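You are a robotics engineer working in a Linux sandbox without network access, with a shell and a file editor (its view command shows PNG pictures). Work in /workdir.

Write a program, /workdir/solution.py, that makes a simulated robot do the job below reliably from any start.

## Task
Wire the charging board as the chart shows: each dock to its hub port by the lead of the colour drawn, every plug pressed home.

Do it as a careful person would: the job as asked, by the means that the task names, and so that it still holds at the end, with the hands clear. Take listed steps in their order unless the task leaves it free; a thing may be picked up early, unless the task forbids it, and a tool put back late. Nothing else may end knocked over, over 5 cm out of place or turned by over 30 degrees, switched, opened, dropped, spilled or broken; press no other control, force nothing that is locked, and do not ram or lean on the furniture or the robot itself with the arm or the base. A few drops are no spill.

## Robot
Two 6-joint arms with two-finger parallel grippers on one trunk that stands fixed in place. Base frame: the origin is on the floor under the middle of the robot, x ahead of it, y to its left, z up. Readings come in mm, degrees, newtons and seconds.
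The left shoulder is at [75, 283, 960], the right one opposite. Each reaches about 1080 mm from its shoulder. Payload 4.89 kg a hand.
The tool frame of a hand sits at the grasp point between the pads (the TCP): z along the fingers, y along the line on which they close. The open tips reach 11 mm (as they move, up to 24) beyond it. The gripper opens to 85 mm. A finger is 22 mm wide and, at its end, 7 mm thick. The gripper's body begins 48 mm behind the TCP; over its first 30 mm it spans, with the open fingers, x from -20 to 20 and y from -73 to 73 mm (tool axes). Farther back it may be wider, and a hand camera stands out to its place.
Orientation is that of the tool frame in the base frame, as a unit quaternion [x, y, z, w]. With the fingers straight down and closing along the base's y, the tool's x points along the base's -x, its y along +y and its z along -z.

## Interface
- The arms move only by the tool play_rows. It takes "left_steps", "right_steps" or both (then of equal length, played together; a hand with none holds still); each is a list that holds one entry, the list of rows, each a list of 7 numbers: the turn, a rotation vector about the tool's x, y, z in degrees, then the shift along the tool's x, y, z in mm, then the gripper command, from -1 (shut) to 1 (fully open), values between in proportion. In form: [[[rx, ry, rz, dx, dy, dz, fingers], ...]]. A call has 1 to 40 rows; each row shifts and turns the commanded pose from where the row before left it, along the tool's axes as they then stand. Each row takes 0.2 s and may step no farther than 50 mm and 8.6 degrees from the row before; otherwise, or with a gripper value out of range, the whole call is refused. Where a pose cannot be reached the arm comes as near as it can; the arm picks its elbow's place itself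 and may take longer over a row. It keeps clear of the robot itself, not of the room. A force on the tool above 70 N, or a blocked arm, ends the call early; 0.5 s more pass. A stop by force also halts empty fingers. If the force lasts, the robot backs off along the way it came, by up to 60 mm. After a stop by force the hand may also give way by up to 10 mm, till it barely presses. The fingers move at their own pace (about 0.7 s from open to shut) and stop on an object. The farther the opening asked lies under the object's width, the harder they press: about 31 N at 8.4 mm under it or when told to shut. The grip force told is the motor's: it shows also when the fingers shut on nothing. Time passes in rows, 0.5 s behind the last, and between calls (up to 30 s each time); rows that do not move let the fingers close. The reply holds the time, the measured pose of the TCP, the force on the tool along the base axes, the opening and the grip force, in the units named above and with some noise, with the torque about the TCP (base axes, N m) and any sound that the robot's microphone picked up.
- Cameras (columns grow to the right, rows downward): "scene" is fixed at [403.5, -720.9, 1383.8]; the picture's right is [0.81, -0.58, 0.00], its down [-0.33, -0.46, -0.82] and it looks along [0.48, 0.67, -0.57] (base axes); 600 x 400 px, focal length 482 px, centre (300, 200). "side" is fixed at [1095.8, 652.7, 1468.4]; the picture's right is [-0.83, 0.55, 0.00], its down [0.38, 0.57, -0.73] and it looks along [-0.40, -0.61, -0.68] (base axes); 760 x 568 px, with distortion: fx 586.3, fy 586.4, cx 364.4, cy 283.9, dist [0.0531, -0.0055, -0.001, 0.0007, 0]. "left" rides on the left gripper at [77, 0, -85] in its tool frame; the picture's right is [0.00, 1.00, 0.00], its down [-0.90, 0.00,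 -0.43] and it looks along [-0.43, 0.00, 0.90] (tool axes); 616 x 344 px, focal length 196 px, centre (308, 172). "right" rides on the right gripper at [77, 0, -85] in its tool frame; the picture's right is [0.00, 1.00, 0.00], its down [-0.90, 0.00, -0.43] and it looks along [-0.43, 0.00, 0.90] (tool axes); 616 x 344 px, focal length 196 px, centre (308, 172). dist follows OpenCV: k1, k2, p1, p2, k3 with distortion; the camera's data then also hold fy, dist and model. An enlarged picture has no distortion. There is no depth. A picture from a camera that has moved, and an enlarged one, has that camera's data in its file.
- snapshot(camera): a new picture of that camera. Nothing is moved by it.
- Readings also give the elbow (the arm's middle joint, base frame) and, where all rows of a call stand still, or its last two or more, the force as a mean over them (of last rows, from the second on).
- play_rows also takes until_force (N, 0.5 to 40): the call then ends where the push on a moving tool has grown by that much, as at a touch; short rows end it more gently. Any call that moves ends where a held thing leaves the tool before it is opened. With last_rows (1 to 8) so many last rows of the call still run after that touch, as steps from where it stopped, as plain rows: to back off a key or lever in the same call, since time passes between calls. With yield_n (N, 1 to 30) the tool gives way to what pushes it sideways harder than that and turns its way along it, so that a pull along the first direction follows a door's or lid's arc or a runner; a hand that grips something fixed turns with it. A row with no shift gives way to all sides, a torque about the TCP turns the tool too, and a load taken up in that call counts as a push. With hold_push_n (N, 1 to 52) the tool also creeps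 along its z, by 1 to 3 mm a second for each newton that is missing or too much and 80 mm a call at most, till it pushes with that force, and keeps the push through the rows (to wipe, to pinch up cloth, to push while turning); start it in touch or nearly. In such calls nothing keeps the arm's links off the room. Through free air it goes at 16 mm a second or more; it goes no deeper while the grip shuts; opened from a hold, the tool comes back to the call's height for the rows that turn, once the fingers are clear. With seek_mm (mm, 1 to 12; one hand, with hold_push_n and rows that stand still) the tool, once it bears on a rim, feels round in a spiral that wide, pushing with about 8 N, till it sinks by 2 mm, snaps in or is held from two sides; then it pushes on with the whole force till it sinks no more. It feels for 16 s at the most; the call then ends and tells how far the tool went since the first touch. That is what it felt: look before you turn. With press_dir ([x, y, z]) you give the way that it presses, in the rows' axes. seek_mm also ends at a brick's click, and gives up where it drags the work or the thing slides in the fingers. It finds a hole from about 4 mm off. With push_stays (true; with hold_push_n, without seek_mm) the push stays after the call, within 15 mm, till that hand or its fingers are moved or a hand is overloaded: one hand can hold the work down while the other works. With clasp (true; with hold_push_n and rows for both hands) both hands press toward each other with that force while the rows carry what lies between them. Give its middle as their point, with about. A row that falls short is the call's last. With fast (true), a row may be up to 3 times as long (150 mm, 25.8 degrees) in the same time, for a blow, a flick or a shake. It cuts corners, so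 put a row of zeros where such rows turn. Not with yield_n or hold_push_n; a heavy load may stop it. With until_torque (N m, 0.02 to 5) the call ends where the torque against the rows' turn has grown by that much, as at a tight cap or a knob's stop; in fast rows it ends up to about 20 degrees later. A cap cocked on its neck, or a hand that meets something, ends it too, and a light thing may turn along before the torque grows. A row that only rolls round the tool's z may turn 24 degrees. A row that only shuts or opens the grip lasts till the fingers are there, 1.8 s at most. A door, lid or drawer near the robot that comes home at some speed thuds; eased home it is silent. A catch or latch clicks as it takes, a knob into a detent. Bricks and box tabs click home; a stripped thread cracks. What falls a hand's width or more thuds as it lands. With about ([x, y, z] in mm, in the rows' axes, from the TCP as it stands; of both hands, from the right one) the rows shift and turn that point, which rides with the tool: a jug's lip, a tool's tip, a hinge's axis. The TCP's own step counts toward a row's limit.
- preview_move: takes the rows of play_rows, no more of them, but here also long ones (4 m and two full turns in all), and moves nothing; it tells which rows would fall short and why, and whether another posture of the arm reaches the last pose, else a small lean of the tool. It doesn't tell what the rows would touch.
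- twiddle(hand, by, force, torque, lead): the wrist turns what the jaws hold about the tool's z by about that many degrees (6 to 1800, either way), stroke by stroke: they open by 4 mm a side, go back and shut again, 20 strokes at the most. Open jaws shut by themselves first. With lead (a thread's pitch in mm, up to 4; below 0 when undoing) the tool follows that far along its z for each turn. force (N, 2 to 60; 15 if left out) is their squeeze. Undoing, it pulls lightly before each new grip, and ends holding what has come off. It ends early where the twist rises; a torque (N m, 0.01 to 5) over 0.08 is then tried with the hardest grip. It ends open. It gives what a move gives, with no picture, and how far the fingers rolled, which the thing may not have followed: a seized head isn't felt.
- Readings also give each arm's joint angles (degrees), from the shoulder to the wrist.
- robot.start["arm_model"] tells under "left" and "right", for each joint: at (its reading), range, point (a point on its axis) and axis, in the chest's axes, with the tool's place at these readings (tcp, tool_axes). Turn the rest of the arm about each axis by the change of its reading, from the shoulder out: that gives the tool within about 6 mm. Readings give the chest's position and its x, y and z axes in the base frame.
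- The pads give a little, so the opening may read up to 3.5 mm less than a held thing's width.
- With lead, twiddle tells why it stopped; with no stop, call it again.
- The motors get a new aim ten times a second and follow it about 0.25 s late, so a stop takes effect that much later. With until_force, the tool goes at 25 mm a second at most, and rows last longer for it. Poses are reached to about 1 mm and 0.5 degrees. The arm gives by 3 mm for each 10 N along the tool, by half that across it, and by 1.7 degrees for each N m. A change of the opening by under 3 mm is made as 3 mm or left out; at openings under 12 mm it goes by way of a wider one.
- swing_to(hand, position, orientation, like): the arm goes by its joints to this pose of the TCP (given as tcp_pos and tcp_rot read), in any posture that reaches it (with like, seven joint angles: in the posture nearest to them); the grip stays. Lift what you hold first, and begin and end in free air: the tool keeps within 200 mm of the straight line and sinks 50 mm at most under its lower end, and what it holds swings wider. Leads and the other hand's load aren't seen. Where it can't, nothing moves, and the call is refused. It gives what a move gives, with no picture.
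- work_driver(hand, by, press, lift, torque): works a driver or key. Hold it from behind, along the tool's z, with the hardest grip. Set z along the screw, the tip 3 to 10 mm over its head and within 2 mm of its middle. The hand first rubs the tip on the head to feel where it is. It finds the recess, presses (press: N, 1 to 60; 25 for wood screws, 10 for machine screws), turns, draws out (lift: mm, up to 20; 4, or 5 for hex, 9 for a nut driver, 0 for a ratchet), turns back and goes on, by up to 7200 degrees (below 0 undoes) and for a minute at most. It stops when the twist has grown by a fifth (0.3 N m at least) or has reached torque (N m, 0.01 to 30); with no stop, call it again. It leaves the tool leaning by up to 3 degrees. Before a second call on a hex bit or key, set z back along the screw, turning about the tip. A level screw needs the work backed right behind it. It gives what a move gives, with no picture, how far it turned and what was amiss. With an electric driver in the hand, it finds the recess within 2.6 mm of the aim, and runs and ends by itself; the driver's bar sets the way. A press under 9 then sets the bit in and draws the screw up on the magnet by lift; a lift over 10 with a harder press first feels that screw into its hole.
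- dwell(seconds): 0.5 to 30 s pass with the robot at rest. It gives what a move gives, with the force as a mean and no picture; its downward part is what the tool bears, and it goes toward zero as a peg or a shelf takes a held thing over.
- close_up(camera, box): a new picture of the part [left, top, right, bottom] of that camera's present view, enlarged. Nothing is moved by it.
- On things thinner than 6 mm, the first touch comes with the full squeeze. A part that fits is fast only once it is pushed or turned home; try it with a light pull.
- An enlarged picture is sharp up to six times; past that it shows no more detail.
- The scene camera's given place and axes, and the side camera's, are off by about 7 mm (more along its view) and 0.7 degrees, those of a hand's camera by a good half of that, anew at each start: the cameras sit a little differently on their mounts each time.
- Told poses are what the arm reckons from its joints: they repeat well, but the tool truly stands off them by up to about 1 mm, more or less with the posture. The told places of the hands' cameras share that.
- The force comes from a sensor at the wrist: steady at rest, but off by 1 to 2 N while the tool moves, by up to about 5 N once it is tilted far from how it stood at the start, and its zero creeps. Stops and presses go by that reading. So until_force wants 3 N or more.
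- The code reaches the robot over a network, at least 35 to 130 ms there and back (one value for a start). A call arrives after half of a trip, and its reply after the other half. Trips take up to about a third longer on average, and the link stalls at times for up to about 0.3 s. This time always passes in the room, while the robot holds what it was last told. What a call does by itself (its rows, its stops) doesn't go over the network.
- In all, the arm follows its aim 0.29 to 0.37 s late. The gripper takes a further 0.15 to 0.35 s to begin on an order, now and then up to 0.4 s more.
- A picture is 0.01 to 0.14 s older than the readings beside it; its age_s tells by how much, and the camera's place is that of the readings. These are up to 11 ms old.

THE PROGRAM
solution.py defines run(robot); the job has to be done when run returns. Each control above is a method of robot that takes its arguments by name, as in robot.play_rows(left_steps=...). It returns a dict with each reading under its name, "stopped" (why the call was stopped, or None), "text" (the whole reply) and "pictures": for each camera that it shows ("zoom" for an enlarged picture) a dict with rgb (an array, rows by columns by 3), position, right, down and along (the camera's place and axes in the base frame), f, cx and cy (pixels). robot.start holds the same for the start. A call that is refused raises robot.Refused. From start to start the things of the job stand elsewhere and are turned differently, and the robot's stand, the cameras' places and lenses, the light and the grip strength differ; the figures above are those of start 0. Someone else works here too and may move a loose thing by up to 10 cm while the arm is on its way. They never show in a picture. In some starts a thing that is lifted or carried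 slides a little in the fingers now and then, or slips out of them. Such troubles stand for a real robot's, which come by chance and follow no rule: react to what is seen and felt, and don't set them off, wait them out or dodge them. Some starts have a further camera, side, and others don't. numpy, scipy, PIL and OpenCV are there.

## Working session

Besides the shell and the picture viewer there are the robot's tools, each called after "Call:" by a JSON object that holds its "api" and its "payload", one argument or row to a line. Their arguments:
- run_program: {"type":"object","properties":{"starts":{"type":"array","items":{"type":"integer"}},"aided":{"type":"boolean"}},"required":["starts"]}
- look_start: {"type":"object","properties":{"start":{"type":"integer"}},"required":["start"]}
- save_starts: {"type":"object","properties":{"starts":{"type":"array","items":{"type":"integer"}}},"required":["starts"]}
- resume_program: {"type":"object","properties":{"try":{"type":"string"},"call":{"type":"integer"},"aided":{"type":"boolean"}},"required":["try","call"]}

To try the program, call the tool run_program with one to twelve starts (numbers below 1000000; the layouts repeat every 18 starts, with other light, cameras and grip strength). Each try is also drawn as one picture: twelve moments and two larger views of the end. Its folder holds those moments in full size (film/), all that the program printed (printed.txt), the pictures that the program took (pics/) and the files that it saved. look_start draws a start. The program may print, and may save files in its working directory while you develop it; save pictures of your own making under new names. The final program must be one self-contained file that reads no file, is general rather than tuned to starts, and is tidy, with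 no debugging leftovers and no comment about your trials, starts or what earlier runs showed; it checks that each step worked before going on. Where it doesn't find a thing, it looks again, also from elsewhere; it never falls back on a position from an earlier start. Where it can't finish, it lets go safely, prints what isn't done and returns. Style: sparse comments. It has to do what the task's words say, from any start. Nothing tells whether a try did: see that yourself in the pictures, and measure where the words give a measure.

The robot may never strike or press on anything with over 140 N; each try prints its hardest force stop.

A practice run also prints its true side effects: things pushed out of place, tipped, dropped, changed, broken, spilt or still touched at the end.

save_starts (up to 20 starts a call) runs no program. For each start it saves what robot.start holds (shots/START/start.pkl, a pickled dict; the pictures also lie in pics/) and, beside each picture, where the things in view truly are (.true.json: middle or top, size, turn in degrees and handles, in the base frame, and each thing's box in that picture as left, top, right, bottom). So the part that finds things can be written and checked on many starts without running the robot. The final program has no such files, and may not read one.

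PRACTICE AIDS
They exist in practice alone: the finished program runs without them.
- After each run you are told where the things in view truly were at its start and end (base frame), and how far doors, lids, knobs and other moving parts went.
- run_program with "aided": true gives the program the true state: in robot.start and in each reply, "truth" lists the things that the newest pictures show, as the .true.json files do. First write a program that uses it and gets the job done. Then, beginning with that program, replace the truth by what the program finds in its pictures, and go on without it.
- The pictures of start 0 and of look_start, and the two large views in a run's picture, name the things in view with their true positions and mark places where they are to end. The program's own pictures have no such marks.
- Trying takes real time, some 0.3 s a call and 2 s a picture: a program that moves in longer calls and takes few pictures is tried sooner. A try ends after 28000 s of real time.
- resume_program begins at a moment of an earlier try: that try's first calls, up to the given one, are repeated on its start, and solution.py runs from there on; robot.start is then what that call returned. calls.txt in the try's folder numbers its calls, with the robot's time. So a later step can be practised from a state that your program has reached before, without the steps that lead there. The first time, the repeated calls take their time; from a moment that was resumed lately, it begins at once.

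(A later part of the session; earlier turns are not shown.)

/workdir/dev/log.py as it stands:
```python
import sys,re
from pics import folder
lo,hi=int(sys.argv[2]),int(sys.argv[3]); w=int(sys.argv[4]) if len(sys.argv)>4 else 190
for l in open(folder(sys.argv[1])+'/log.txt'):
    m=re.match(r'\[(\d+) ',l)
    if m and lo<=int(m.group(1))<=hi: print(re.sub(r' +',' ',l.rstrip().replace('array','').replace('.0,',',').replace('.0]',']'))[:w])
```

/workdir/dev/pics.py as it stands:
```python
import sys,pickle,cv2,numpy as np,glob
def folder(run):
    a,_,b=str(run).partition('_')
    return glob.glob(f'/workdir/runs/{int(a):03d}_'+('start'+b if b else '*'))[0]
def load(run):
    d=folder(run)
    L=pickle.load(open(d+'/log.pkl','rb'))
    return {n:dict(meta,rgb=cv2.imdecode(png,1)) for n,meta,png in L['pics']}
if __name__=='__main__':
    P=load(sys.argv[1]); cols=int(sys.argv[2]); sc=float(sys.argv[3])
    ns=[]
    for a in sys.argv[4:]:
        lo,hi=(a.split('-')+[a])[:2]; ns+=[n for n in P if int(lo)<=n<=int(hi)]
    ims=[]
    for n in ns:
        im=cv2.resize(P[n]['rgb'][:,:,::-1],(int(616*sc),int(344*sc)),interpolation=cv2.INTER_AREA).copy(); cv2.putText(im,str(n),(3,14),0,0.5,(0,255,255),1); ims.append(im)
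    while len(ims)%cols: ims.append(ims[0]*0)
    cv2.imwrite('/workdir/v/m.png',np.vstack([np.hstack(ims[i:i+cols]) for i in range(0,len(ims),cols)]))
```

```bash
cd /workdir && ls; ls runs 2>/dev/null | tail; python dev/log.py 25_30 0 130 210
```

```text
dev
pics
runs
shots
solution.py
start0
v
023_start11
023_start13
023_start8
024_start11
025_start24
025_start25
025_start28
025_start30
025_start32
025_start33
[8 21s] calib right [ 615.83 -110.97 784.99 0. 0. -0.05] [-2.55 0.6 -1.73 -0.02 -0.44 0.16] [0.99 0.99 1.02]
[18 45s] calib left [ 614.3 -109.52 783.83 0. 0. -0.13] [-1.9 -0.61 -2.37 0.43 -0.39 -0.02] [0.95 1. 1.05]
[22 55s] survey [('red', ([ 516.58, -351.06, 743.43]), set()), ('orange', ([729.03, 188.25, 743.43]), set()), ('green', ([510.84, 134.16, 743.43]), set()), ('blue', ([ 806.27, -380.24, 743.43]), set()), ('purpl
[22 55s] == pick_up red
[27 62s] find_plugs [(17, ([ 517.32, -350.68, 744.96]), 151, ([0. , 0.04]), 0.97, 1.0), (13, ([ 554.04, -371.43, 744.59]), 150, ([-0.01, -0.09]), 0.95, 1.0), (17, ([ 517.56, -350.25, 781.65]), 151, ([0.01, 0.75
[27 62s] pick hub cost 0.0 slant 35 open 28.9 width 17 roll 0.00 tool [-119.45 -55.04 -0. ]
[29 70s] fit 1 red 17 moved [-0.09 0.58 -0.01 -0.01 -0.01 -0.16] score 0.93 cov 1.00
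[31 73s] push 4 True nudge [-0.74 -0.17 0. ] tool [ 508.6 -365.6 763.2] err [ 0.82 -0.46 0. ] F [-1.9, -0.5, 0]
[33 75s] fit 1 red 17 moved [ 0.19 -0.63 0. 0. -0. 0.06] score 0.78 cov 1.00
[33 75s] right open 16.9 26.4 grip [-5.13 0.63 24.97] slant 35.2 front 8.5 fit True
[34 77s] == take_hanging right red
[39 94s] find_plugs [(13, ([639.52, 0.23, 986.76]), 173, ([-1. , -0.03]), 0.83, 1.0)] []
[41 96s] fit 1 red 13 moved [ 0.01 0.27 0.31 -0.64 0.27 0.07] score 0.83 cov 1.00
[44 99s] fit 1 red 13 moved [ 0.01 -0.09 0.21 -0.01 0.01 0.02] score 0.79 cov 1.00
[44 99s] left open 15.1 26.6 grip [ 5.83 0.09 21.82] slant 35.4 front 4.8 fit True
[44 99s] == plug_in left red
[47 121s] socket [101. 160. 0.] off [0.15 0.49 0. ] score 0.97
[48 121s] socket [101. 160. 0.] off [-0.38 -1.07 0. ] score 0.95
[48 121s] fit 2 red 13 moved [ 0.47 -0.43 -2.56 -0.01 9.29 0.14] score 0.63 cov 1.00 [718.08 49.97 818.55] tilt 9.3 []
[48 121s] left open 14.8 26.9 grip [ 4.02 0.52 23.69] slant 26.1 front 3.4 fit True
[51 125s] push 11 True nudge [-0.24 -0.11 -0. ] tool [709.4 50.4 823.7] err [ 0.72 -0.01 0. ] F [1, -0.8, 0.3] tip [ 0.82 0.61 -1.12]
[52 127s] push 22 True nudge 0 tool [709.9 49.8 820.7] err [ 1.22 -0.61 0. ] F [0.3, -0.3, -0.7] tip [ 1.32 0.11 -4.12]
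[53 129s] push 28 True nudge 0 tool [709.7 49.7 818.1] err [ 1.02 -0.71 0. ] F [0.4, -0.3, -0.1] tip [ 1.02 -0.25 -6.74]
[54 132s] STOP stopped in row 9 (left hand): the force on the tool passed its limit at 70 N (the readings are from after the stop); the commanded pose is now the measured one
[54 132s] push 34 True nudge 0 tool [711.3 49.2 810.3] err [ 2.62 -1.21 0. ] F [-1.7, 0.1, 2.1] tip [ 2.97 -0.64 -14.48]
[55 132s] fit 1 red 13 moved [-4.22 -0.33 -0.03 0.24 -0.11 1.24] score 0.60 cov 0.98
[55 132s] proud red [101. 160. 0.] 4.23
[57 135s] == press_again red
[59 137s] fit 1 red 13 moved [ 0.39 -0.09 0. 0.02 0.02 0.01] score 0.19 cov 0.74
[59 137s] proud red [101. 160. 0.] None
[61 140s] STOP stopped in row 1 (left hand): the held thing left the tool; the commanded pose is now the measured one
[63 142s] !! setback the fingers have closed to 0.0 mm, not on the red plug
[63 142s] == press_again red
[65 144s] fit 1 red 13 moved [ 0. -0.05 0. 0.02 0. 0.03] score 0.16 cov 0.63
[65 144s] proud red [101. 160. 0.] None
[69 150s] !! setback the fingers have closed to 0.0 mm, not on the red plug
[69 150s] == press_again red
[71 152s] fit 1 red 13 moved [-4. -0.63 -0.04 0.03 -0.19 2.13] score 0.22 cov 0.29
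[71 152s] proud red [101. 160. 0.] inf
[71 152s] !! setback the red plug is not in its socket
[71 152s] == take_hanging right red
[76 172s] find_plugs [(13, ([625.84, 33.48, 985.72]), 174, ([-1. , 0.01]), 0.96, 0.9)] []
[78 174s] fit 1 red 13 moved [ 0.01 -0.08 0.35 -0.19 -0.04 -0.13] score 0.99 cov 1.00
[81 176s] fit 1 red 13 moved [ 0. -0.2 -0.44 -0. 0.11 -0.03] score 0.97 cov 1.00
[81 176s] left open 13.0 27.0 grip [ 4.2 0.2 21.12] slant 35.2 front 6.3 fit True
[81 176s] == plug_in left red
[84 198s] socket [101. 160. 0.] off [0.02 0.01 0. ] score 0.96
[85 198s] socket [101. 160. 0.] off [-0.35 -0.35 0. ] score 0.95
[85 198s] fit 2 red 13 moved [ 0.31 -0.33 -1.65 -0. 2.23 -0.08] score 0.90 cov 0.99 [717.24 51.43 817.31] tilt 2.2 []
[85 198s] left open 13.0 27.1 grip [ 3.03 0.53 22.32] slant 33.0 front 5.8 fit True
[88 203s] push 11 True nudge [-0.12 0.55 0. ] tool [706.4 49.7 818.7] err [0.53 0.55 0. ] F [0.9, -0.8, -0.6] tip [ 0.34 -0.29 -3.5 ]
[89 204s] ~ heard: snap
[89 204s] push 22 True nudge 0 tool [706.5 49.6 814.8] err [0.63 0.45 0. ] F [1.8, -0.6, -0.3] tip [ 0.61 -0.32 -7.36]
[91 207s] == plug_in right red
[94 213s] socket [ 0. 42. 0.] off [0.95 0.17 0. ] score 0.92
[95 213s] socket [ 0. 42. 0.] off [-0.09 0.29 0. ] score 0.93
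[95 213s] fit 2 red 17 moved [ 0.05 1.52 -1.28 0. 0.76 -0.16] score 0.81 cov 1.00 [619.6 -69.99 819.96] tilt 1.2 []
[95 213s] right open 16.9 26.4 grip [-6.15 -0.89 25.75] slant 34.4 front 8.2 fit True
[98 217s] push 11 True nudge [-0.05 -0.02 0. ] tool [596.1 -67.8 819.1] err [0. 0. 0.] F [0.9, 0.5, -0.1] tip [ 0.3 0.12 -4.43]
[99 219s] ~ heard: snap
[99 219s] push 22 True nudge 0 tool [596.3 -67.6 814.4] err [0.2 0.2 0. ] F [1.5, 0.4, 1.5] tip [ 0.96 0.3 -8.89]
[101 222s] == pick_up purple
[106 232s] find_plugs [(13, ([680.35, 195.62, 743.44]), 6, ([-0.01, 0.05]), 0.85, 1.0), (17, ([638.27, 191.8 , 744.4 ]), 5, ([ 0. , -0.09]), 0.83, 1.0)] []
[106 232s] pick hub cost 0.0 slant 35 open 28.9 width 17 roll -0.00 tool [ 95.22 -55.1 0. ]
[108 237s] fit 1 purple 17 moved [-0.79 0.26 -0.01 0.01 0.01 0.26] score 0.93 cov 1.00
[110 240s] push 4 True nudge [ 0.17 -1.43 0. ] tool [637.4 208.9 762.3] err [0.37 1.1 0. ] F [0.4, 1.4, 2.1]
[112 241s] fit 1 purple 17 moved [ 0.18 0.93 -0. -0. 0. -0.07] score 0.83 cov 1.00
[112 241s] left open 16.9 26.2 grip [-5.86 -0.93 24.27] slant 34.9 front 9.4 fit True
[113 244s] == take_hanging left purple
[118 260s] find_plugs [(13, ([643.93, -1.81, 988.6 ]), 1, ([-1. , 0.04]), 0.81, 1.0)] []
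[120 263s] fit 1 purple 13 moved [ 0.01 -0.29 0.62 0.59 0.57 -0.23] score 0.84 cov 1.00
[123 266s] fit 1 purple 13 moved [ 0.05 0.7 1.97 -0. -0.26 -0.1 ] score 0.83 cov 1.00
[123 266s] right open 13.3 27.1 grip [ 5.09 -0.7 18.46] slant 35.3 front 7.9 fit True
[123 266s] == plug_in right purple
[126 287s] socket [ 101. -160. 0.] off [0.8 0.07 0. ] score 0.93
[127 287s] socket [ 101. -160. 0.] off [ 0.07 -0.41 0. ] score 0.93
[127 287s] fit 2 purple 13 moved [-0.18 -0.01 -0.5 -0. 1.17 -0.11] score 0.48 cov 0.79 [ 718.56 -271.99 817.76] tilt 1.0 []
[127 287s] right open 13.3 26.8 grip [ 4.58 -0.7 18.6 ] slant 34.2 front 8.1 fit True
[130 292s] push 11 True nudge [-0.07 -0.15 0. ] tool [ 710.6 -270.5 816.6] err [ 2.02 -0.94 0. ] F [0.4, 0.6, 0.3] tip [ 0.43 -0.11 -4.37]
```

```bash
cd /workdir && cat dev/h.py dev/pics.py dev/log.py dev/resume.py dev/ed.py dev/sum.sh dev/build.sh
```

```text
import sys,pickle,time
sys.path.insert(0,'/workdir/dev')
from pics import load,folder
exec(open('/workdir/dev/p1_base.py').read()+open('/workdir/dev/p2_cell.py').read()+open('/workdir/dev/p3_job.py').read())
np.set_printoptions(precision=2,suppress=True,linewidth=150)
def six(T): return np.concatenate([T[:3, 3], Rotation.from_matrix(T[:3, :3]).as_euler('xyz', degrees=True)])
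def draw(v,plug,kind,r=30,out=400):
    c=v.project(plug[:3,3]); k=out/(2*r*v.scale(plug[:3,3]))
    M=np.array([[k,0,out/2-k*c[0]],[0,k,out/2-k*c[1]]])
    im=cv2.warpAffine((v.rgb*255).astype(np.uint8),M,(out,out),flags=cv2.INTER_CUBIC)
    pts,_=outline(v,plug,kind)
    for p in v.project(pts): cv2.circle(im,tuple(int(x) for x in np.round(M@[*p,1])),1,(255,255,0),-1)
    return im[:,:,::-1]
def fixes(run):
    import glob,re
    t=open(folder(run)+'/log.txt').read(); F={};B={}
    for m in re.finditer(r'calib (\w+) \[(.*?)\] \[(.*?)\]',t):
        for D,g in((B,2),(F,3)):
            x=np.array(m.group(g).split(),float); D[m.group(1)]=pose(Rotation.from_euler('xyz',x[3:],degrees=True).as_matrix(),x[:3])
    return F,B
def logged(run):
    import glob
    L=pickle.load(open(folder(run)+'/log.pkl','rb')); P=load(run)
    for f in L['fits']:
        vs=[]
        for (n,T),g in zip(f['views'],f.get('gains',[1,1])):
            v=View(P[n],np.eye(4),g); v.pose=T; v.n=n; vs.append(v)
        f['views']=vs; f['kind']=Kind(*f['kind'])
    return L['fits']
def draw2(v,plug,kind,tool=None,r=26,out=260,text=''):
    c=v.project(plug[:3,3]); k=out/(2*r*v.scale(plug[:3,3]))
    M=np.array([[k,0,out/2-k*c[0]],[0,k,out/2-k*c[1]]])
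    im=cv2.warpAffine((v.rgb**0.7*255).astype(np.uint8),M,(out,out),flags=cv2.INTER_CUBIC)
    pts,_=outline(v,plug,kind)
    keep=clear_of_fingers(pts,v.eye,tool,kind.width) if tool is not None and len(pts) else np.ones(len(pts),bool)
    for p,g in zip(v.project(pts),keep): cv2.circle(im,tuple(int(x) for x in np.round(M@[*p,1])),1 if g else 0,(255,255,0) if g else (0,255,255),-1)
    cv2.putText(im,text,(2,12),0,0.42,(255,255,255),1)
    return im[:,:,::-1]
def sheet(ims,cols,name='/workdir/v/m.png'):
    ims=list(ims)
    while len(ims)%cols: ims.append(ims[0]*0)
    cv2.imwrite(name,np.vstack([np.hstack(ims[i:i+cols]) for i in range(0,len(ims),cols)]))
import sys,pickle,cv2,numpy as np,glob
def folder(run):
    a,_,b=str(run).partition('_')
    return glob.glob(f'/workdir/runs/{int(a):03d}_'+('start'+b if b else '*'))[0]
def load(run):
    d=folder(run)
    L=pickle.load(open(d+'/log.pkl','rb'))
    return {n:dict(meta,rgb=cv2.imdecode(png,1)) for n,meta,png in L['pics']}
if __name__=='__main__':
    P=load(sys.argv[1]); cols=int(sys.argv[2]); sc=float(sys.argv[3])
    ns=[]
    for a in sys.argv[4:]:
        lo,hi=(a.split('-')+[a])[:2]; ns+=[n for n in P if int(lo)<=n<=int(hi)]
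    ims=[]
    for n in ns:
        im=cv2.resize(P[n]['rgb'][:,:,::-1],(int(616*sc),int(344*sc)),interpolation=cv2.INTER_AREA).copy(); cv2.putText(im,str(n),(3,14),0,0.5,(0,255,255),1); ims.append(im)
    while len(ims)%cols: ims.append(ims[0]*0)
    cv2.imwrite('/workdir/v/m.png',np.vstack([np.hstack(ims[i:i+cols]) for i in range(0,len(ims),cols)]))
import sys,re
from pics import folder
lo,hi=int(sys.argv[2]),int(sys.argv[3]); w=int(sys.argv[4]) if len(sys.argv)>4 else 190
for l in open(folder(sys.argv[1])+'/log.txt'):
    m=re.match(r'\[(\d+) ',l)
    if m and lo<=int(m.group(1))<=hi: print(re.sub(r' +',' ',l.rstrip().replace('array','').replace('.0,',',').replace('.0]',']'))[:w])
"""python dev/resume.py RUN CALL [extra.py] : build solution.py that goes on from the saved state"""
import sys,pickle,glob,base64,subprocess
from pics import folder
run,call=sys.argv[1],int(sys.argv[2])
L=pickle.load(open(folder(run)+'/log.pkl','rb'))
code=f'''
import base64
STATE = pickle.loads(base64.b64decode({base64.b64encode(L["states"][call])!r}))
def _run(robot):
    robot.n = {call}
    job = load_state(robot, STATE)
    try:
        for arm in job.arms:
            if arm.hold: job.wire(arm.hold.lead)
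        job.wire_all()
    except (Setback, robot.Refused) as trouble:
        print(trouble)
    job.finish()
'''
open('/workdir/dev/_resume.py','w').write(code)
subprocess.run(['/workdir/dev/build.sh','dev/_resume.py',*sys.argv[3:]])
class F:
    def __init__(s,p): s.p='/workdir/dev/'+p; s.s=open(s.p).read()
    def sub(s,a,b):
        assert s.s.count(a)==1,(s.s.count(a),a)
        s.s=s.s.replace(a,b); s.save(); return s
    def between(s,a,b,new):
        i=s.s.index(a); j=s.s.index(b,i); s.s=s.s[:i]+new+s.s[j:]; s.save(); return s
    def save(s): open(s.p,'w').write(s.s)
p1,p2,p3,p9=F('p1_base.py'),F('p2_cell.py'),F('p3_job.py'),F('p9_debug.py')
#!/bin/sh
# brief of runs
for r in "$@"; do for d in /workdir/runs/$(printf %03d $r)_*; do echo "#### $d"; grep -a "setback\|heard: [^s]\|STOP\|Traceback\|Error\|not done\|all leads\|END\|== \(let_hang\|unplug\|press_again\|lay_down\|pinch_cord\)\|reach" $d/log.txt | cut -c1-170; echo "pushes: 11:$(grep -ac 'push 11' $d/log.txt) 22:$(grep -ac 'push 22' $d/log.txt) 28:$(grep -ac 'push 28' $d/log.txt) 34:$(grep -ac 'push 34' $d/log.txt)"; done; done
#!/bin/sh
cd /workdir
if [ "$1" = clean ]; then cat dev/p1_base.py dev/p2_cell.py dev/p3_job.py > solution.py
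else cat dev/p1_base.py dev/p2_cell.py dev/p3_job.py dev/p9_debug.py $@ > solution.py; fi
python -c "import ast;ast.parse(open('solution.py').read())"
```

```bash
cd /workdir && python dev/log.py 25_30 130 420 190 | grep -v "socket \[" 
```

```text
[130 292s] push 11 True nudge [-0.07 -0.15 0. ] tool [ 710.6 -270.5 816.6] err [ 2.02 -0.94 0. ] F [0.4, 0.6, 0.3] tip [ 0.43 -0.11 -4.37]
[131 293s] ~ heard: snap
[131 293s] push 22 True nudge 0 tool [ 710.4 -270.4 813.6] err [ 1.82 -0.84 0. ] F [-0.5, 0, 0.8] tip [ 0.53 -0.08 -7.32]
[133 296s] == plug_in left purple
[137 302s] fit 2 purple 17 moved [ 0.82 -1.82 -0.08 -0.01 -1.15 0.23] score 0.83 cov 0.69 [ 613.45 -150.28 817.92] tilt 0.8 []
[137 302s] left open 16.9 26.6 grip [-5.45 0.9 24.98] slant 36.0 front 8.9 fit True
[140 306s] push 11 True nudge [ 0.16 -0.16 0. ] tool [ 594.8 -152.3 817.9] err [-1.1 -0.31 0. ] F [0.4, -0.6, -2.8] tip [-0.23 0.04 -3.9 ]
[141 308s] ~ heard: snap
[141 308s] push 22 True nudge 0 tool [ 594.8 -152.4 812.3] err [-1.1 -0.41 0. ] F [1.7, -0.7, 0.2] tip [ 0.31 -0.09 -9.22]
[143 311s] == pick_up blue
[148 322s] find_plugs [(13, ([ 838.88, -355.4 , 745.27]), -145, ([-0.05, -0.08]), 0.87, 1.0), (17, ([ 804.55, -379.81, 746.86]), -146, ([-0.07, 0.41]), 0.82, 1.0)] []
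[148 322s] pick dock cost 3.7 slant 42 open 24.9 width 13 roll 0.00 tool [-55.38 -45.3 0. ]
[150 328s] fit 1 blue 13 moved [ 0.57 0.61 -0. -0.02 -0.02 0.54] score 0.95 cov 1.00
[152 331s] push 4 False nudge [-1.79 0.92 0. ] tool [ 846.7 -367.8 765.1] err [ 1.83 -1.24 1.41] F [-2.1, 0.9, 1.6]
[154 332s] fit 1 blue 13 moved [ 0.06 0.3 -0. 0. -0.02 -0.05] score 0.87 cov 1.00
[154 332s] right open 13.0 27.0 grip [-2.6 -0.3 26.1] slant 42.1 front 7.6 fit True
[155 336s] == take_hanging right blue
[160 352s] find_plugs [(17, ([630.91, 0.96, 984.53]), 161, ([-1. , 0.04]), 0.86, 1.0)] []
[162 354s] fit 1 blue 17 moved [ 0.04 0.89 1.72 -2.14 0. -0.07] score 0.97 cov 1.00
[165 358s] fit 1 blue 17 moved [ 0.02 -0.03 -0.04 -0. 0.03 -0.02] score 0.88 cov 1.00
[165 358s] left open 17.3 25.9 grip [ 3.03 0.03 19.75] slant 35.4 front 8.1 fit True
[165 358s] == plug_in right blue
[169 380s] fit 2 blue 13 moved [ 0.79 0.46 -1.78 0.01 -2.83 -0.03] score 0.74 cov 0.87 [ 720.05 -113.79 817.19] tilt 2.8 []
[169 380s] right open 13.3 27.0 grip [-3.39 -0.76 27.88] slant 44.9 front 7.4 fit False
[170 381s] !! setback the blue plug needs a new grip
[170 381s] == let_hang right blue
[173 402s] == take_hanging left blue
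[178 415s] find_plugs [(13, ([631.87, -2.08, 995.44]), -57, ([-0.89, -0.12]), 0.89, 0.65)] []
[180 419s] fit 1 blue 13 moved [-0.02 0.15 -1.69 -0.74 -0.19 -0.37] score 0.99 cov 1.00
[183 422s] fit 1 blue 13 moved [ 0.01 0.85 0.28 0. 0.01 -0.01] score 0.92 cov 1.00
[183 422s] right open 13.3 27.2 grip [ 4.13 -0.85 20.26] slant 35.0 front 7.0 fit True
[183 422s] == plug_in right blue
[187 442s] fit 2 blue 13 moved [-0.78 0.13 1.34 0.01 0.67 0.12] score 0.72 cov 0.94 [ 717.1 -112.95 818.53] tilt 0.8 []
[187 442s] right open 13.3 27.1 grip [ 4.78 -0.98 18.84] slant 34.3 front 7.8 fit True
[190 446s] push 11 True nudge [ 0.24 -0.44 0. ] tool [ 709.7 -109.8 818.5] err [ 0.76 -1.94 0. ] F [-0.4, -0.7, 0.8] tip [-0.09 0.15 -2.67]
[191 448s] ~ heard: snap
[191 448s] push 22 True nudge 0 tool [ 710. -110. 814.] err [ 1.06 -2.14 0. ] F [0.4, -0.2, 0.9] tip [ 0.28 0.11 -7.16]
[193 451s] == plug_in left blue
[197 457s] fit 2 blue 17 moved [ 0.49 -0.78 -2.07 0.01 0.29 0.13] score 0.69 cov 0.99 [ 616.3 -192.74 818.15] tilt 0.8 []
[197 457s] left open 17.3 26.6 grip [ 1.63 0.81 21.35] slant 35.1 front 7.6 fit True
[200 462s] push 11 True nudge [-0.3 0.22 0. ] tool [ 602.9 -194.5 818.3] err [ 0.5 -0.49 0. ] F [0.8, -0.5, -0.8] tip [ 0.18 -0.21 -4.81]
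[201 464s] ~ heard: snap
[201 464s] push 22 True nudge 0 tool [ 603.2 -194.6 813.7] err [ 0.8 -0.59 0. ] F [1.8, -0.5, 0.3] tip [ 0.41 -0.15 -9.43]
[203 466s] == pick_up orange
[208 474s] find_plugs [(11, ([770.01, 198.17, 744.04]), 15, ([-0.01, 0.1 ]), 0.84, 1.0), (17, ([729.07, 187.71, 744.39]), 14, ([ 0.01, -0.05]), 0.83, 1.0)] []
[208 474s] pick hub cost 0.0 slant 35 open 28.9 width 17 roll 0.00 tool [103.95 -55.72 0. ]
[210 480s] fit 1 orange 17 moved [-0.55 0.58 -0.01 -0.01 -0. 0.26] score 0.95 cov 1.00
[212 483s] push 4 True nudge [ 1.35 -0.75 0. ] tool [725.8 204.9 762.2] err [-0.91 0.88 0. ] F [0.7, 1.9, 2.2]
[214 484s] fit 1 orange 17 moved [-0.16 0.88 0. -0. 0.01 -0.05] score 0.91 cov 1.00
[214 484s] left open 16.9 27.7 grip [-5.81 -0.88 24.29] slant 34.9 front 9.4 fit True
[215 487s] == take_hanging left orange
[220 503s] find_plugs [(11, ([644.28, -3.47, 989.54]), -21, ([-1. , 0.07]), 0.87, 1.0)] []
[222 506s] fit 1 orange 11 moved [ 0. -1.56 -0.09 -0.88 0.09 -0.33] score 0.89 cov 0.99
[225 508s] fit 1 orange 11 moved [ 0.03 1.06 0.86 -0.01 -0.03 -0. ] score 0.88 cov 0.98
[225 508s] right open 10.8 27.2 grip [ 3.48 -1.06 20.01] slant 35.2 front 7.6 fit True
[225 508s] == plug_in right orange
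[229 530s] fit 2 orange 11 moved [0. 0. 0. 0. 0. 0.] score 0.00 cov 1.00 [ 718.49 -192.8 820.73] tilt 0.0 []
[229 530s] right open 11.2 27.3 grip [ 3.48 -1.06 20.01] slant 35.2 front 7.6 fit False
[229 530s] fit 1 orange 11 moved [-0.1 0. -0.09 0. 0.11 -0.02] score 0.82 cov 0.99
[229 530s] right open 11.2 27.3 grip [ 3.35 -1.06 19.99] slant 35.0 front 7.7 fit True
[232 534s] push 11 True nudge [-0.11 -0.46 -0. ] tool [ 707.2 -190.2 819.8] err [ 1.02 -1.71 0. ] F [0.7, 0.8, 0.5] tip [-0.75 -0.14 -4.45]
[233 536s] ~ heard: snap
[233 536s] push 22 True nudge 0 tool [ 707.9 -190.5 815. ] err [ 1.72 -2.01 0. ] F [1.1, 0.4, 0.8] tip [ 0.03 -0.36 -9.24]
[235 539s] == plug_in left orange
[236 544s] ~ heard: pop
[239 545s] fit 2 orange 17 moved [ 2.07 -1.75 -1.02 0.01 2.77 0.27] score 0.53 cov 1.00 [ 615.22 -108.78 816.99] tilt 3.3 []
[239 545s] left open 17.3 26.7 grip [-5.45 0.88 26.57] slant 32.2 front 6.6 fit True
[242 550s] push 11 True nudge [ 0.2 -0.12 0. ] tool [ 595.9 -110.3 819.6] err [ 0.29 -1.29 0. ] F [0.3, -0.7, -2.8] tip [ 0.42 0.07 -4.78]
[243 552s] ~ heard: snap
[243 552s] push 22 True nudge 0 tool [ 595.8 -110.6 814. ] err [ 0.19 -1.59 0. ] F [1.7, -0.4, -0.1] tip [ 0.83 -0.27 -10.14]
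[245 554s] == inspect
[247 558s] fit 1 red 13 moved [ 0.76 0.17 -0.05 -0.31 -0.3 -0.37] score 0.76 cov 1.00
[247 558s] proud red [101. 160. 0.] -0.76
[249 562s] fit 1 red 17 moved [-0.13 -0.57 -0.08 0.25 -0.44 0.64] score 0.90 cov 1.00
[249 562s] proud red [ 0. 42. 0.] 0.14
[249 562s] fit 1 orange 17 moved [-0.16 -0.18 -0.17 0.06 -0.83 0.35] score 0.79 cov 1.00
[249 562s] proud orange [0. 0. 0.] 0.16
[249 562s] fit 1 purple 17 moved [ 0.04 -0.08 -0.14 -0.01 -0.65 -0.51] score 0.87 cov 1.00
[249 562s] proud purple [ 0. -42. 0.] -0.04
[251 563s] fit 1 blue 17 moved [0. 0. 0. 0. 0. 0.] score 0.21 cov 0.00
[251 563s] proud blue [ 0. -84. 0.] inf
[253 565s] fit 1 orange 11 moved [-0.59 -0.25 -0.05 0.1 -0.26 0.2 ] score 0.83 cov 1.00
[253 565s] proud orange [101. -80. 0.] 0.59
[253 565s] fit 1 blue 13 moved [-0.27 0.1 0.08 0.11 0.44 -0.1 ] score 0.70 cov 0.97
[253 565s] proud blue [101. 0. 0.] 0.27
[253 565s] fit 1 purple 13 moved [ 0.01 -0.34 -0.07 0.05 -0.33 0.25] score 0.75 cov 1.00
[253 565s] proud purple [ 101. -160. 0.] -0.01
[253 565s] inspected [('red', 'home', 'home'), ('orange', 'home', 'home'), ('green', 'loose', 'loose'), ('blue', 'loose', 'home'), ('purple', 'home', 'home')]
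[253 565s] == unplug blue
[255 570s] fit 1 blue 13 moved [-0.65 0.49 -0.05 0.16 -0.23 -2.57] score 0.94 cov 1.00
[255 570s] proud blue [101. 0. 0.] 0.66
[258 573s] fit 1 blue 13 moved [-0.54 0.67 -0.48 0. 0.24 -0.05] score 0.93 cov 0.57
[258 573s] right open 13.3 26.3 grip [ 1.76 -0.67 19.01] slant 34.6 front 9.4 fit True
[259 574s] ~ heard: pop
[260 574s] fit 1 blue 13 moved [-0.57 0.29 -0.09 0.01 0.09 -0.05] score 0.94 cov 0.58
[260 574s] right open 13.0 27.0 grip [ 1.36 -0.96 18.59] slant 34.5 front 9.9 fit True
[260 574s] == take_hanging right blue
[265 592s] find_plugs [] []
[267 594s] find_plugs [] []
[267 594s] find_plugs [] []
[269 597s] find_plugs [] []
[269 597s] find_plugs [] []
[269 597s] find_plugs [] []
[271 598s] find_plugs [] []
[271 598s] find_plugs [] []
[271 598s] find_plugs [] []
[273 601s] find_plugs [] []
[273 601s] find_plugs [] []
[273 601s] find_plugs [] []
[273 601s] !! setback the loose blue plug is not in sight
[273 601s] == take_hanging right blue
[278 616s] find_plugs [] []
[280 617s] find_plugs [] []
[280 617s] find_plugs [] []
[282 620s] find_plugs [] []
[282 620s] find_plugs [] []
[282 620s] find_plugs [] []
[284 621s] find_plugs [] []
[284 621s] find_plugs [] []
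[284 621s] find_plugs [] []
[286 624s] find_plugs [] []
[286 624s] find_plugs [] []
[286 624s] find_plugs [] []
[286 624s] find_plugs [] []
[286 624s] !! setback the loose blue plug is not in sight
[286 624s] == take_hanging right blue
[291 639s] find_plugs [] []
[293 641s] find_plugs [] []
[293 641s] find_plugs [] []
[295 643s] find_plugs [] []
[295 643s] find_plugs [] []
[295 643s] find_plugs [] []
[297 645s] find_plugs [] []
[297 645s] find_plugs [] []
[297 645s] find_plugs [] []
[299 648s] find_plugs [] []
[299 648s] find_plugs [] []
[299 648s] find_plugs [] []
[299 648s] find_plugs [] []
[299 648s] !! setback the loose blue plug is not in sight
[299 648s] == lay_down right blue
[302 660s] push 4 False nudge 0 tool [ 674.9 -414.7 763.6] err [ 0.32 0.96 -1.61] F [-2.7, 0.1, -0.9] tip [ -42.81 -269.69 -31.15]
[304 663s] == pick_up blue
[310 669s] find_plugs [(17, ([ 652. , -450.96, 749.8 ]), -5, ([-0.01, 1. ]), 0.82, 0.5), (13, ([ 680.55, -398.62, 744.86]), 173, ([-0.01, -0.07]), 0.78, 1.0)] []
[310 669s] pick hub cost 10.0 slant 35 open 20.9 width 9 roll -0.00 tool [120.29 -54.23 0. ]
[312 676s] fit 1 blue 9 moved [-0.49 -0.09 -0.01 -0.08 -0.01 0.5 ] score 0.96 cov 1.00
[314 679s] push 4 True nudge [-0.51 -1.36 0. ] tool [ 642.9 -437. 764. ] err [0.18 0.79 0. ] F [0.6, 0.4, 1.2]
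[316 681s] fit 1 blue 9 moved [-0.33 0.29 -0. 0. -0.01 -0.03] score 0.95 cov 1.00
[316 681s] right open 9.4 27.1 grip [-2.46 -0.29 21.38] slant 35.0 front 9.9 fit False
[317 684s] == take_hanging right blue
[322 704s] find_plugs [(13, ([ 618.26, 15.57, 1015.31]), 171, ([-0.46, 0.26]), 0.71, 1.0)] []
[322 704s] !! setback no free way for the arms
[322 704s] == take_hanging right blue
[327 721s] find_plugs [(13, ([ 617.03, 12.11, 1015.15]), 171, ([-0.47, 0.26]), 0.81, 1.0)] []
[327 721s] !! setback no free way for the arms
[327 721s] == lay_down right blue
[330 737s] push 4 False nudge 0 tool [ 673.2 -414.7 765.1] err [-0.72 1.06 -0.11] F [-2.6, 0.6, -0.8] tip [ 57.06 -182.62 -34.26]
[332 739s] == inspect
[334 743s] fit 1 red 13 moved [ 0.48 0.19 -0.09 -0.22 -0.46 -0.62] score 0.76 cov 1.00
[334 743s] proud red [101. 160. 0.] -0.48
[336 747s] fit 1 red 17 moved [-0.23 -0.5 -0.08 0.14 -0.41 0.68] score 0.90 cov 1.00
[336 747s] proud red [ 0. 42. 0.] 0.23
[336 747s] fit 1 orange 17 moved [-0.25 -0.14 -0.17 0.03 -0.81 0.2 ] score 0.83 cov 1.00
[336 747s] proud orange [0. 0. 0.] 0.25
[336 747s] fit 1 purple 17 moved [-0.1 -0.1 -0.08 0.05 -0.39 -0.02] score 0.86 cov 1.00
[336 747s] proud purple [ 0. -42. 0.] 0.1
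[338 749s] fit 1 orange 11 moved [-0.51 -0.04 -0.14 -0.79 -0.69 -0.02] score 0.85 cov 1.00
[338 749s] proud orange [101. -80. 0.] 0.51
[338 749s] fit 1 purple 13 moved [-0.01 0.07 -0.07 0.17 -0.37 -0.13] score 0.79 cov 1.00
[338 749s] proud purple [ 101. -160. 0.] 0.01
[338 749s] inspected [('red', 'home', 'home'), ('orange', 'home', 'home'), ('green', 'loose', 'loose'), ('blue', 'loose', 'loose'), ('purple', 'home', 'home')]
[338 749s] == pick_up green
[343 757s] find_plugs [(17, ([511.58, 133.61, 743.64]), 13, ([-0. , 0.03]), 0.83, 1.0), (11, ([552.61, 143.33, 743.68]), 14, ([-0.02, 0.13]), 0.83, 1.0)] []
[343 757s] pick hub cost 0.0 slant 35 open 28.9 width 17 roll -0.00 tool [103.14 -54.9 0. ]
[345 763s] fit 1 green 17 moved [-0.37 0.19 -0. -0. 0.01 0.13] score 0.91 cov 1.00
[347 767s] push 4 True nudge [ 3. -1.09 0. ] tool [508.6 150.6 762.4] err [-2.26 1.49 0. ] F [0.8, 2, 1.8]
[349 768s] fit 1 green 17 moved [-0.19 0.48 -0. -0. 0.01 0. ] score 0.95 cov 1.00
[349 768s] left open 16.9 26.5 grip [-5.56 -0.48 24.37] slant 35.1 front 9.2 fit True
[350 771s] == take_hanging left green
[355 787s] find_plugs [(11, ([640.21, -11.11, 985.51]), -19, ([-1. , 0.06]), 0.94, 1.0)] []
[357 789s] fit 1 green 11 moved [-0.02 -2.24 -2.78 -1.12 0.17 -0.41] score 0.98 cov 1.00
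[360 792s] fit 1 green 11 moved [ 0.01 0.98 -0.13 0. 0.01 -0.1 ] score 0.89 cov 0.98
[360 792s] right open 10.8 26.8 grip [ 4.5 -0.98 19.45] slant 34.9 front 7.4 fit True
[360 792s] == plug_in right green
[364 815s] fit 2 green 11 moved [ 0.14 0.06 -0.85 0. 0.99 -0.17] score 0.66 cov 0.96 [714.35 -28.99 819.86] tilt 0.7 []
[364 815s] right open 11.2 26.8 grip [ 3.88 -1.04 20.06] slant 33.9 front 7.2 fit True
[367 819s] push 11 True nudge [0.59 0.4 0. ] tool [708.5 -30.1 820. ] err [0. 0. 0.] F [0.1, 0.8, 0.4] tip [-0.37 -0.07 -4.79]
[368 821s] ~ heard: snap
[368 821s] push 22 True nudge 0 tool [708.7 -29.9 815.6] err [0.2 0.2 0. ] F [-0.5, 0.7, 1.3] tip [-0.2 0.14 -9.19]
[370 824s] == plug_in left green
[374 830s] fit 2 green 17 moved [ 0.75 0.93 0.86 -0. 0.18 -0.15] score 0.60 cov 0.90 [609.97 -25.07 818.18] tilt 0.6 []
[374 830s] left open 16.9 26.7 grip [-4.43 -1.42 24.49] slant 35.0 front 8.4 fit True
[377 834s] push 11 True nudge [ 0.62 -0.22 0. ] tool [596.2 -24.1 822.9] err [0. 0. 0.] F [0.9, -0.7, -0.4] tip [-0.68 -0.09 0.52]
[378 836s] push 22 True nudge 0 tool [596.5 -24.4 822. ] err [ 0.3 -0.3 0. ] F [0.6, -0.7, -0.1] tip [-0.14 -0.47 -0.27]
[379 838s] push 28 True nudge 0 tool [597.3 -24. 820. ] err [1.1 0.1 0. ] F [0.6, -0.3, -1] tip [ 0.84 0.2 -2.19]
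[380 840s] push 34 False nudge 0 tool [598. -24.7 810.8] err [0. 0. 0.] F [0.6, 1.7, 25.9] tip [ 2.16 -0.7 -11.09]
[381 840s] fit 1 green 17 moved [ 0. 0. 0. -0. 0. -0.] score 0.13 cov 0.60
[381 840s] proud green [ 0. 84. 0.] None
[384 842s] fit 2 green 17 moved [-0.38 -0.08 0.24 0. 1.52 0.01] score 0.13 cov 0.54 [613.5 -24.81 804.64] tilt 0.2 []
[384 842s] left open 17.3 26.8 grip [-4.43 -1.42 24.49] slant 35.0 front 8.4 fit False
[384 842s] fit 1 green 17 moved [-0.13 -0. -0.06 -0. 0.06 0.01] score 0.13 cov 0.52
[384 842s] left open 17.3 26.8 grip [-4.43 -1.42 24.49] slant 35.0 front 8.4 fit False
[385 843s] !! setback the green plug needs a new grip
[385 843s] == unplug green
[387 848s] fit 1 green 11 moved [-0.16 0.02 -0.05 0.05 -0.24 0.09] score 0.99 cov 1.00
[387 848s] proud green [101. 80. 0.] 0.16
[390 851s] fit 1 green 11 moved [-0.14 0.7 -0.21 -0. 0.14 -0.05] score 0.87 cov 0.84
[390 851s] right open 11.2 26.5 grip [ 2.61 -0.7 18.84] slant 34.3 front 9.0 fit True
[391 853s] ~ heard: pop
[392 853s] fit 1 green 11 moved [-0.05 0.1 -0.09 0. 0.05 -0.07] score 0.80 cov 0.87
[392 853s] right open 10.8 26.7 grip [ 2.51 -0.79 18.85] slant 34.2 front 9.0 fit True
[392 853s] == let_hang left green
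[395 876s] == take_hanging right green
[400 889s] find_plugs [(17, ([659.37, 13.57, 994.56]), 103, ([-0.94, -0.03]), 0.85, 0.8)] []
[402 893s] fit 1 green 17 moved [ 0.05 -0.2 1.51 1.01 -0.01 -0.52] score 0.96 cov 1.00
[405 897s] fit 1 green 17 moved [-0.01 -1.03 -0.93 -0. 0.26 0.17] score 0.77 cov 0.96
[405 897s] left open 17.3 27.0 grip [ 3.36 1.03 19.35] slant 34.8 front 8.2 fit True
[405 897s] == plug_in right green
[409 918s] fit 2 green 11 moved [ 0.07 0.28 0.33 0. -1.36 -0.1 ] score 0.60 cov 0.96 [716.27 -31.48 819.63] tilt 2.2 []
[409 918s] right open 10.8 27.5 grip [ 2.83 -1.08 18.73] slant 35.6 front 9.1 fit True
[412 922s] push 11 True nudge [-0.02 0.4 0. ] tool [708. -29.9 823.6] err [-0.85 -0.16 0. ] F [-1, 1.1, 0.4] tip [-0.68 -0.17 0.67]
[413 924s] ~ heard: snap
[413 924s] push 22 True nudge 0 tool [707.9 -30. 814.1] err [-0.95 -0.26 0. ] F [-0.6, 0.7, 1.3] tip [-0.44 -0.18 -8.76]
[415 927s] == plug_in left green
[419 932s] fit 2 green 17 moved [ 0.25 0.44 -0.68 0.01 -1.65 0.02] score 0.60 cov 1.00 [614.04 -25.72 819.73] tilt 1.8 []
[419 932s] left open 16.9 26.5 grip [ 2.94 0.58 19.95] slant 36.4 front 8.1 fit True
```

```bash
cd /workdir && python dev/pics.py 25_30 3 0.8 37-48 55-65
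```

```text
(no output)
```

View /workdir/v/m.png

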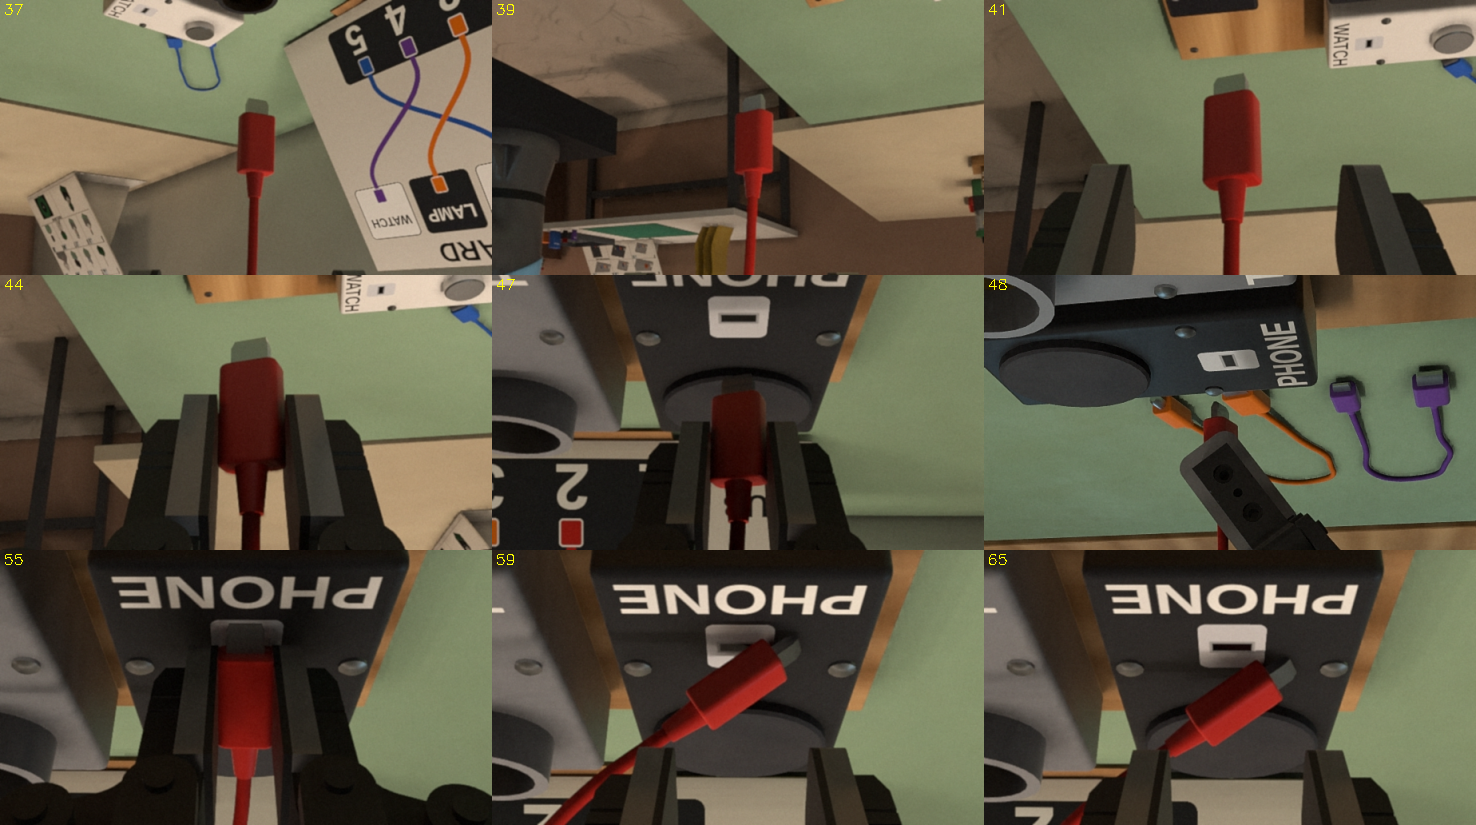

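```bash
cd /workdir && python dev/pics.py 25_30 4 0.62 196-197 228-229 238-273 307-310 320-327
```

```text
(no output)
```

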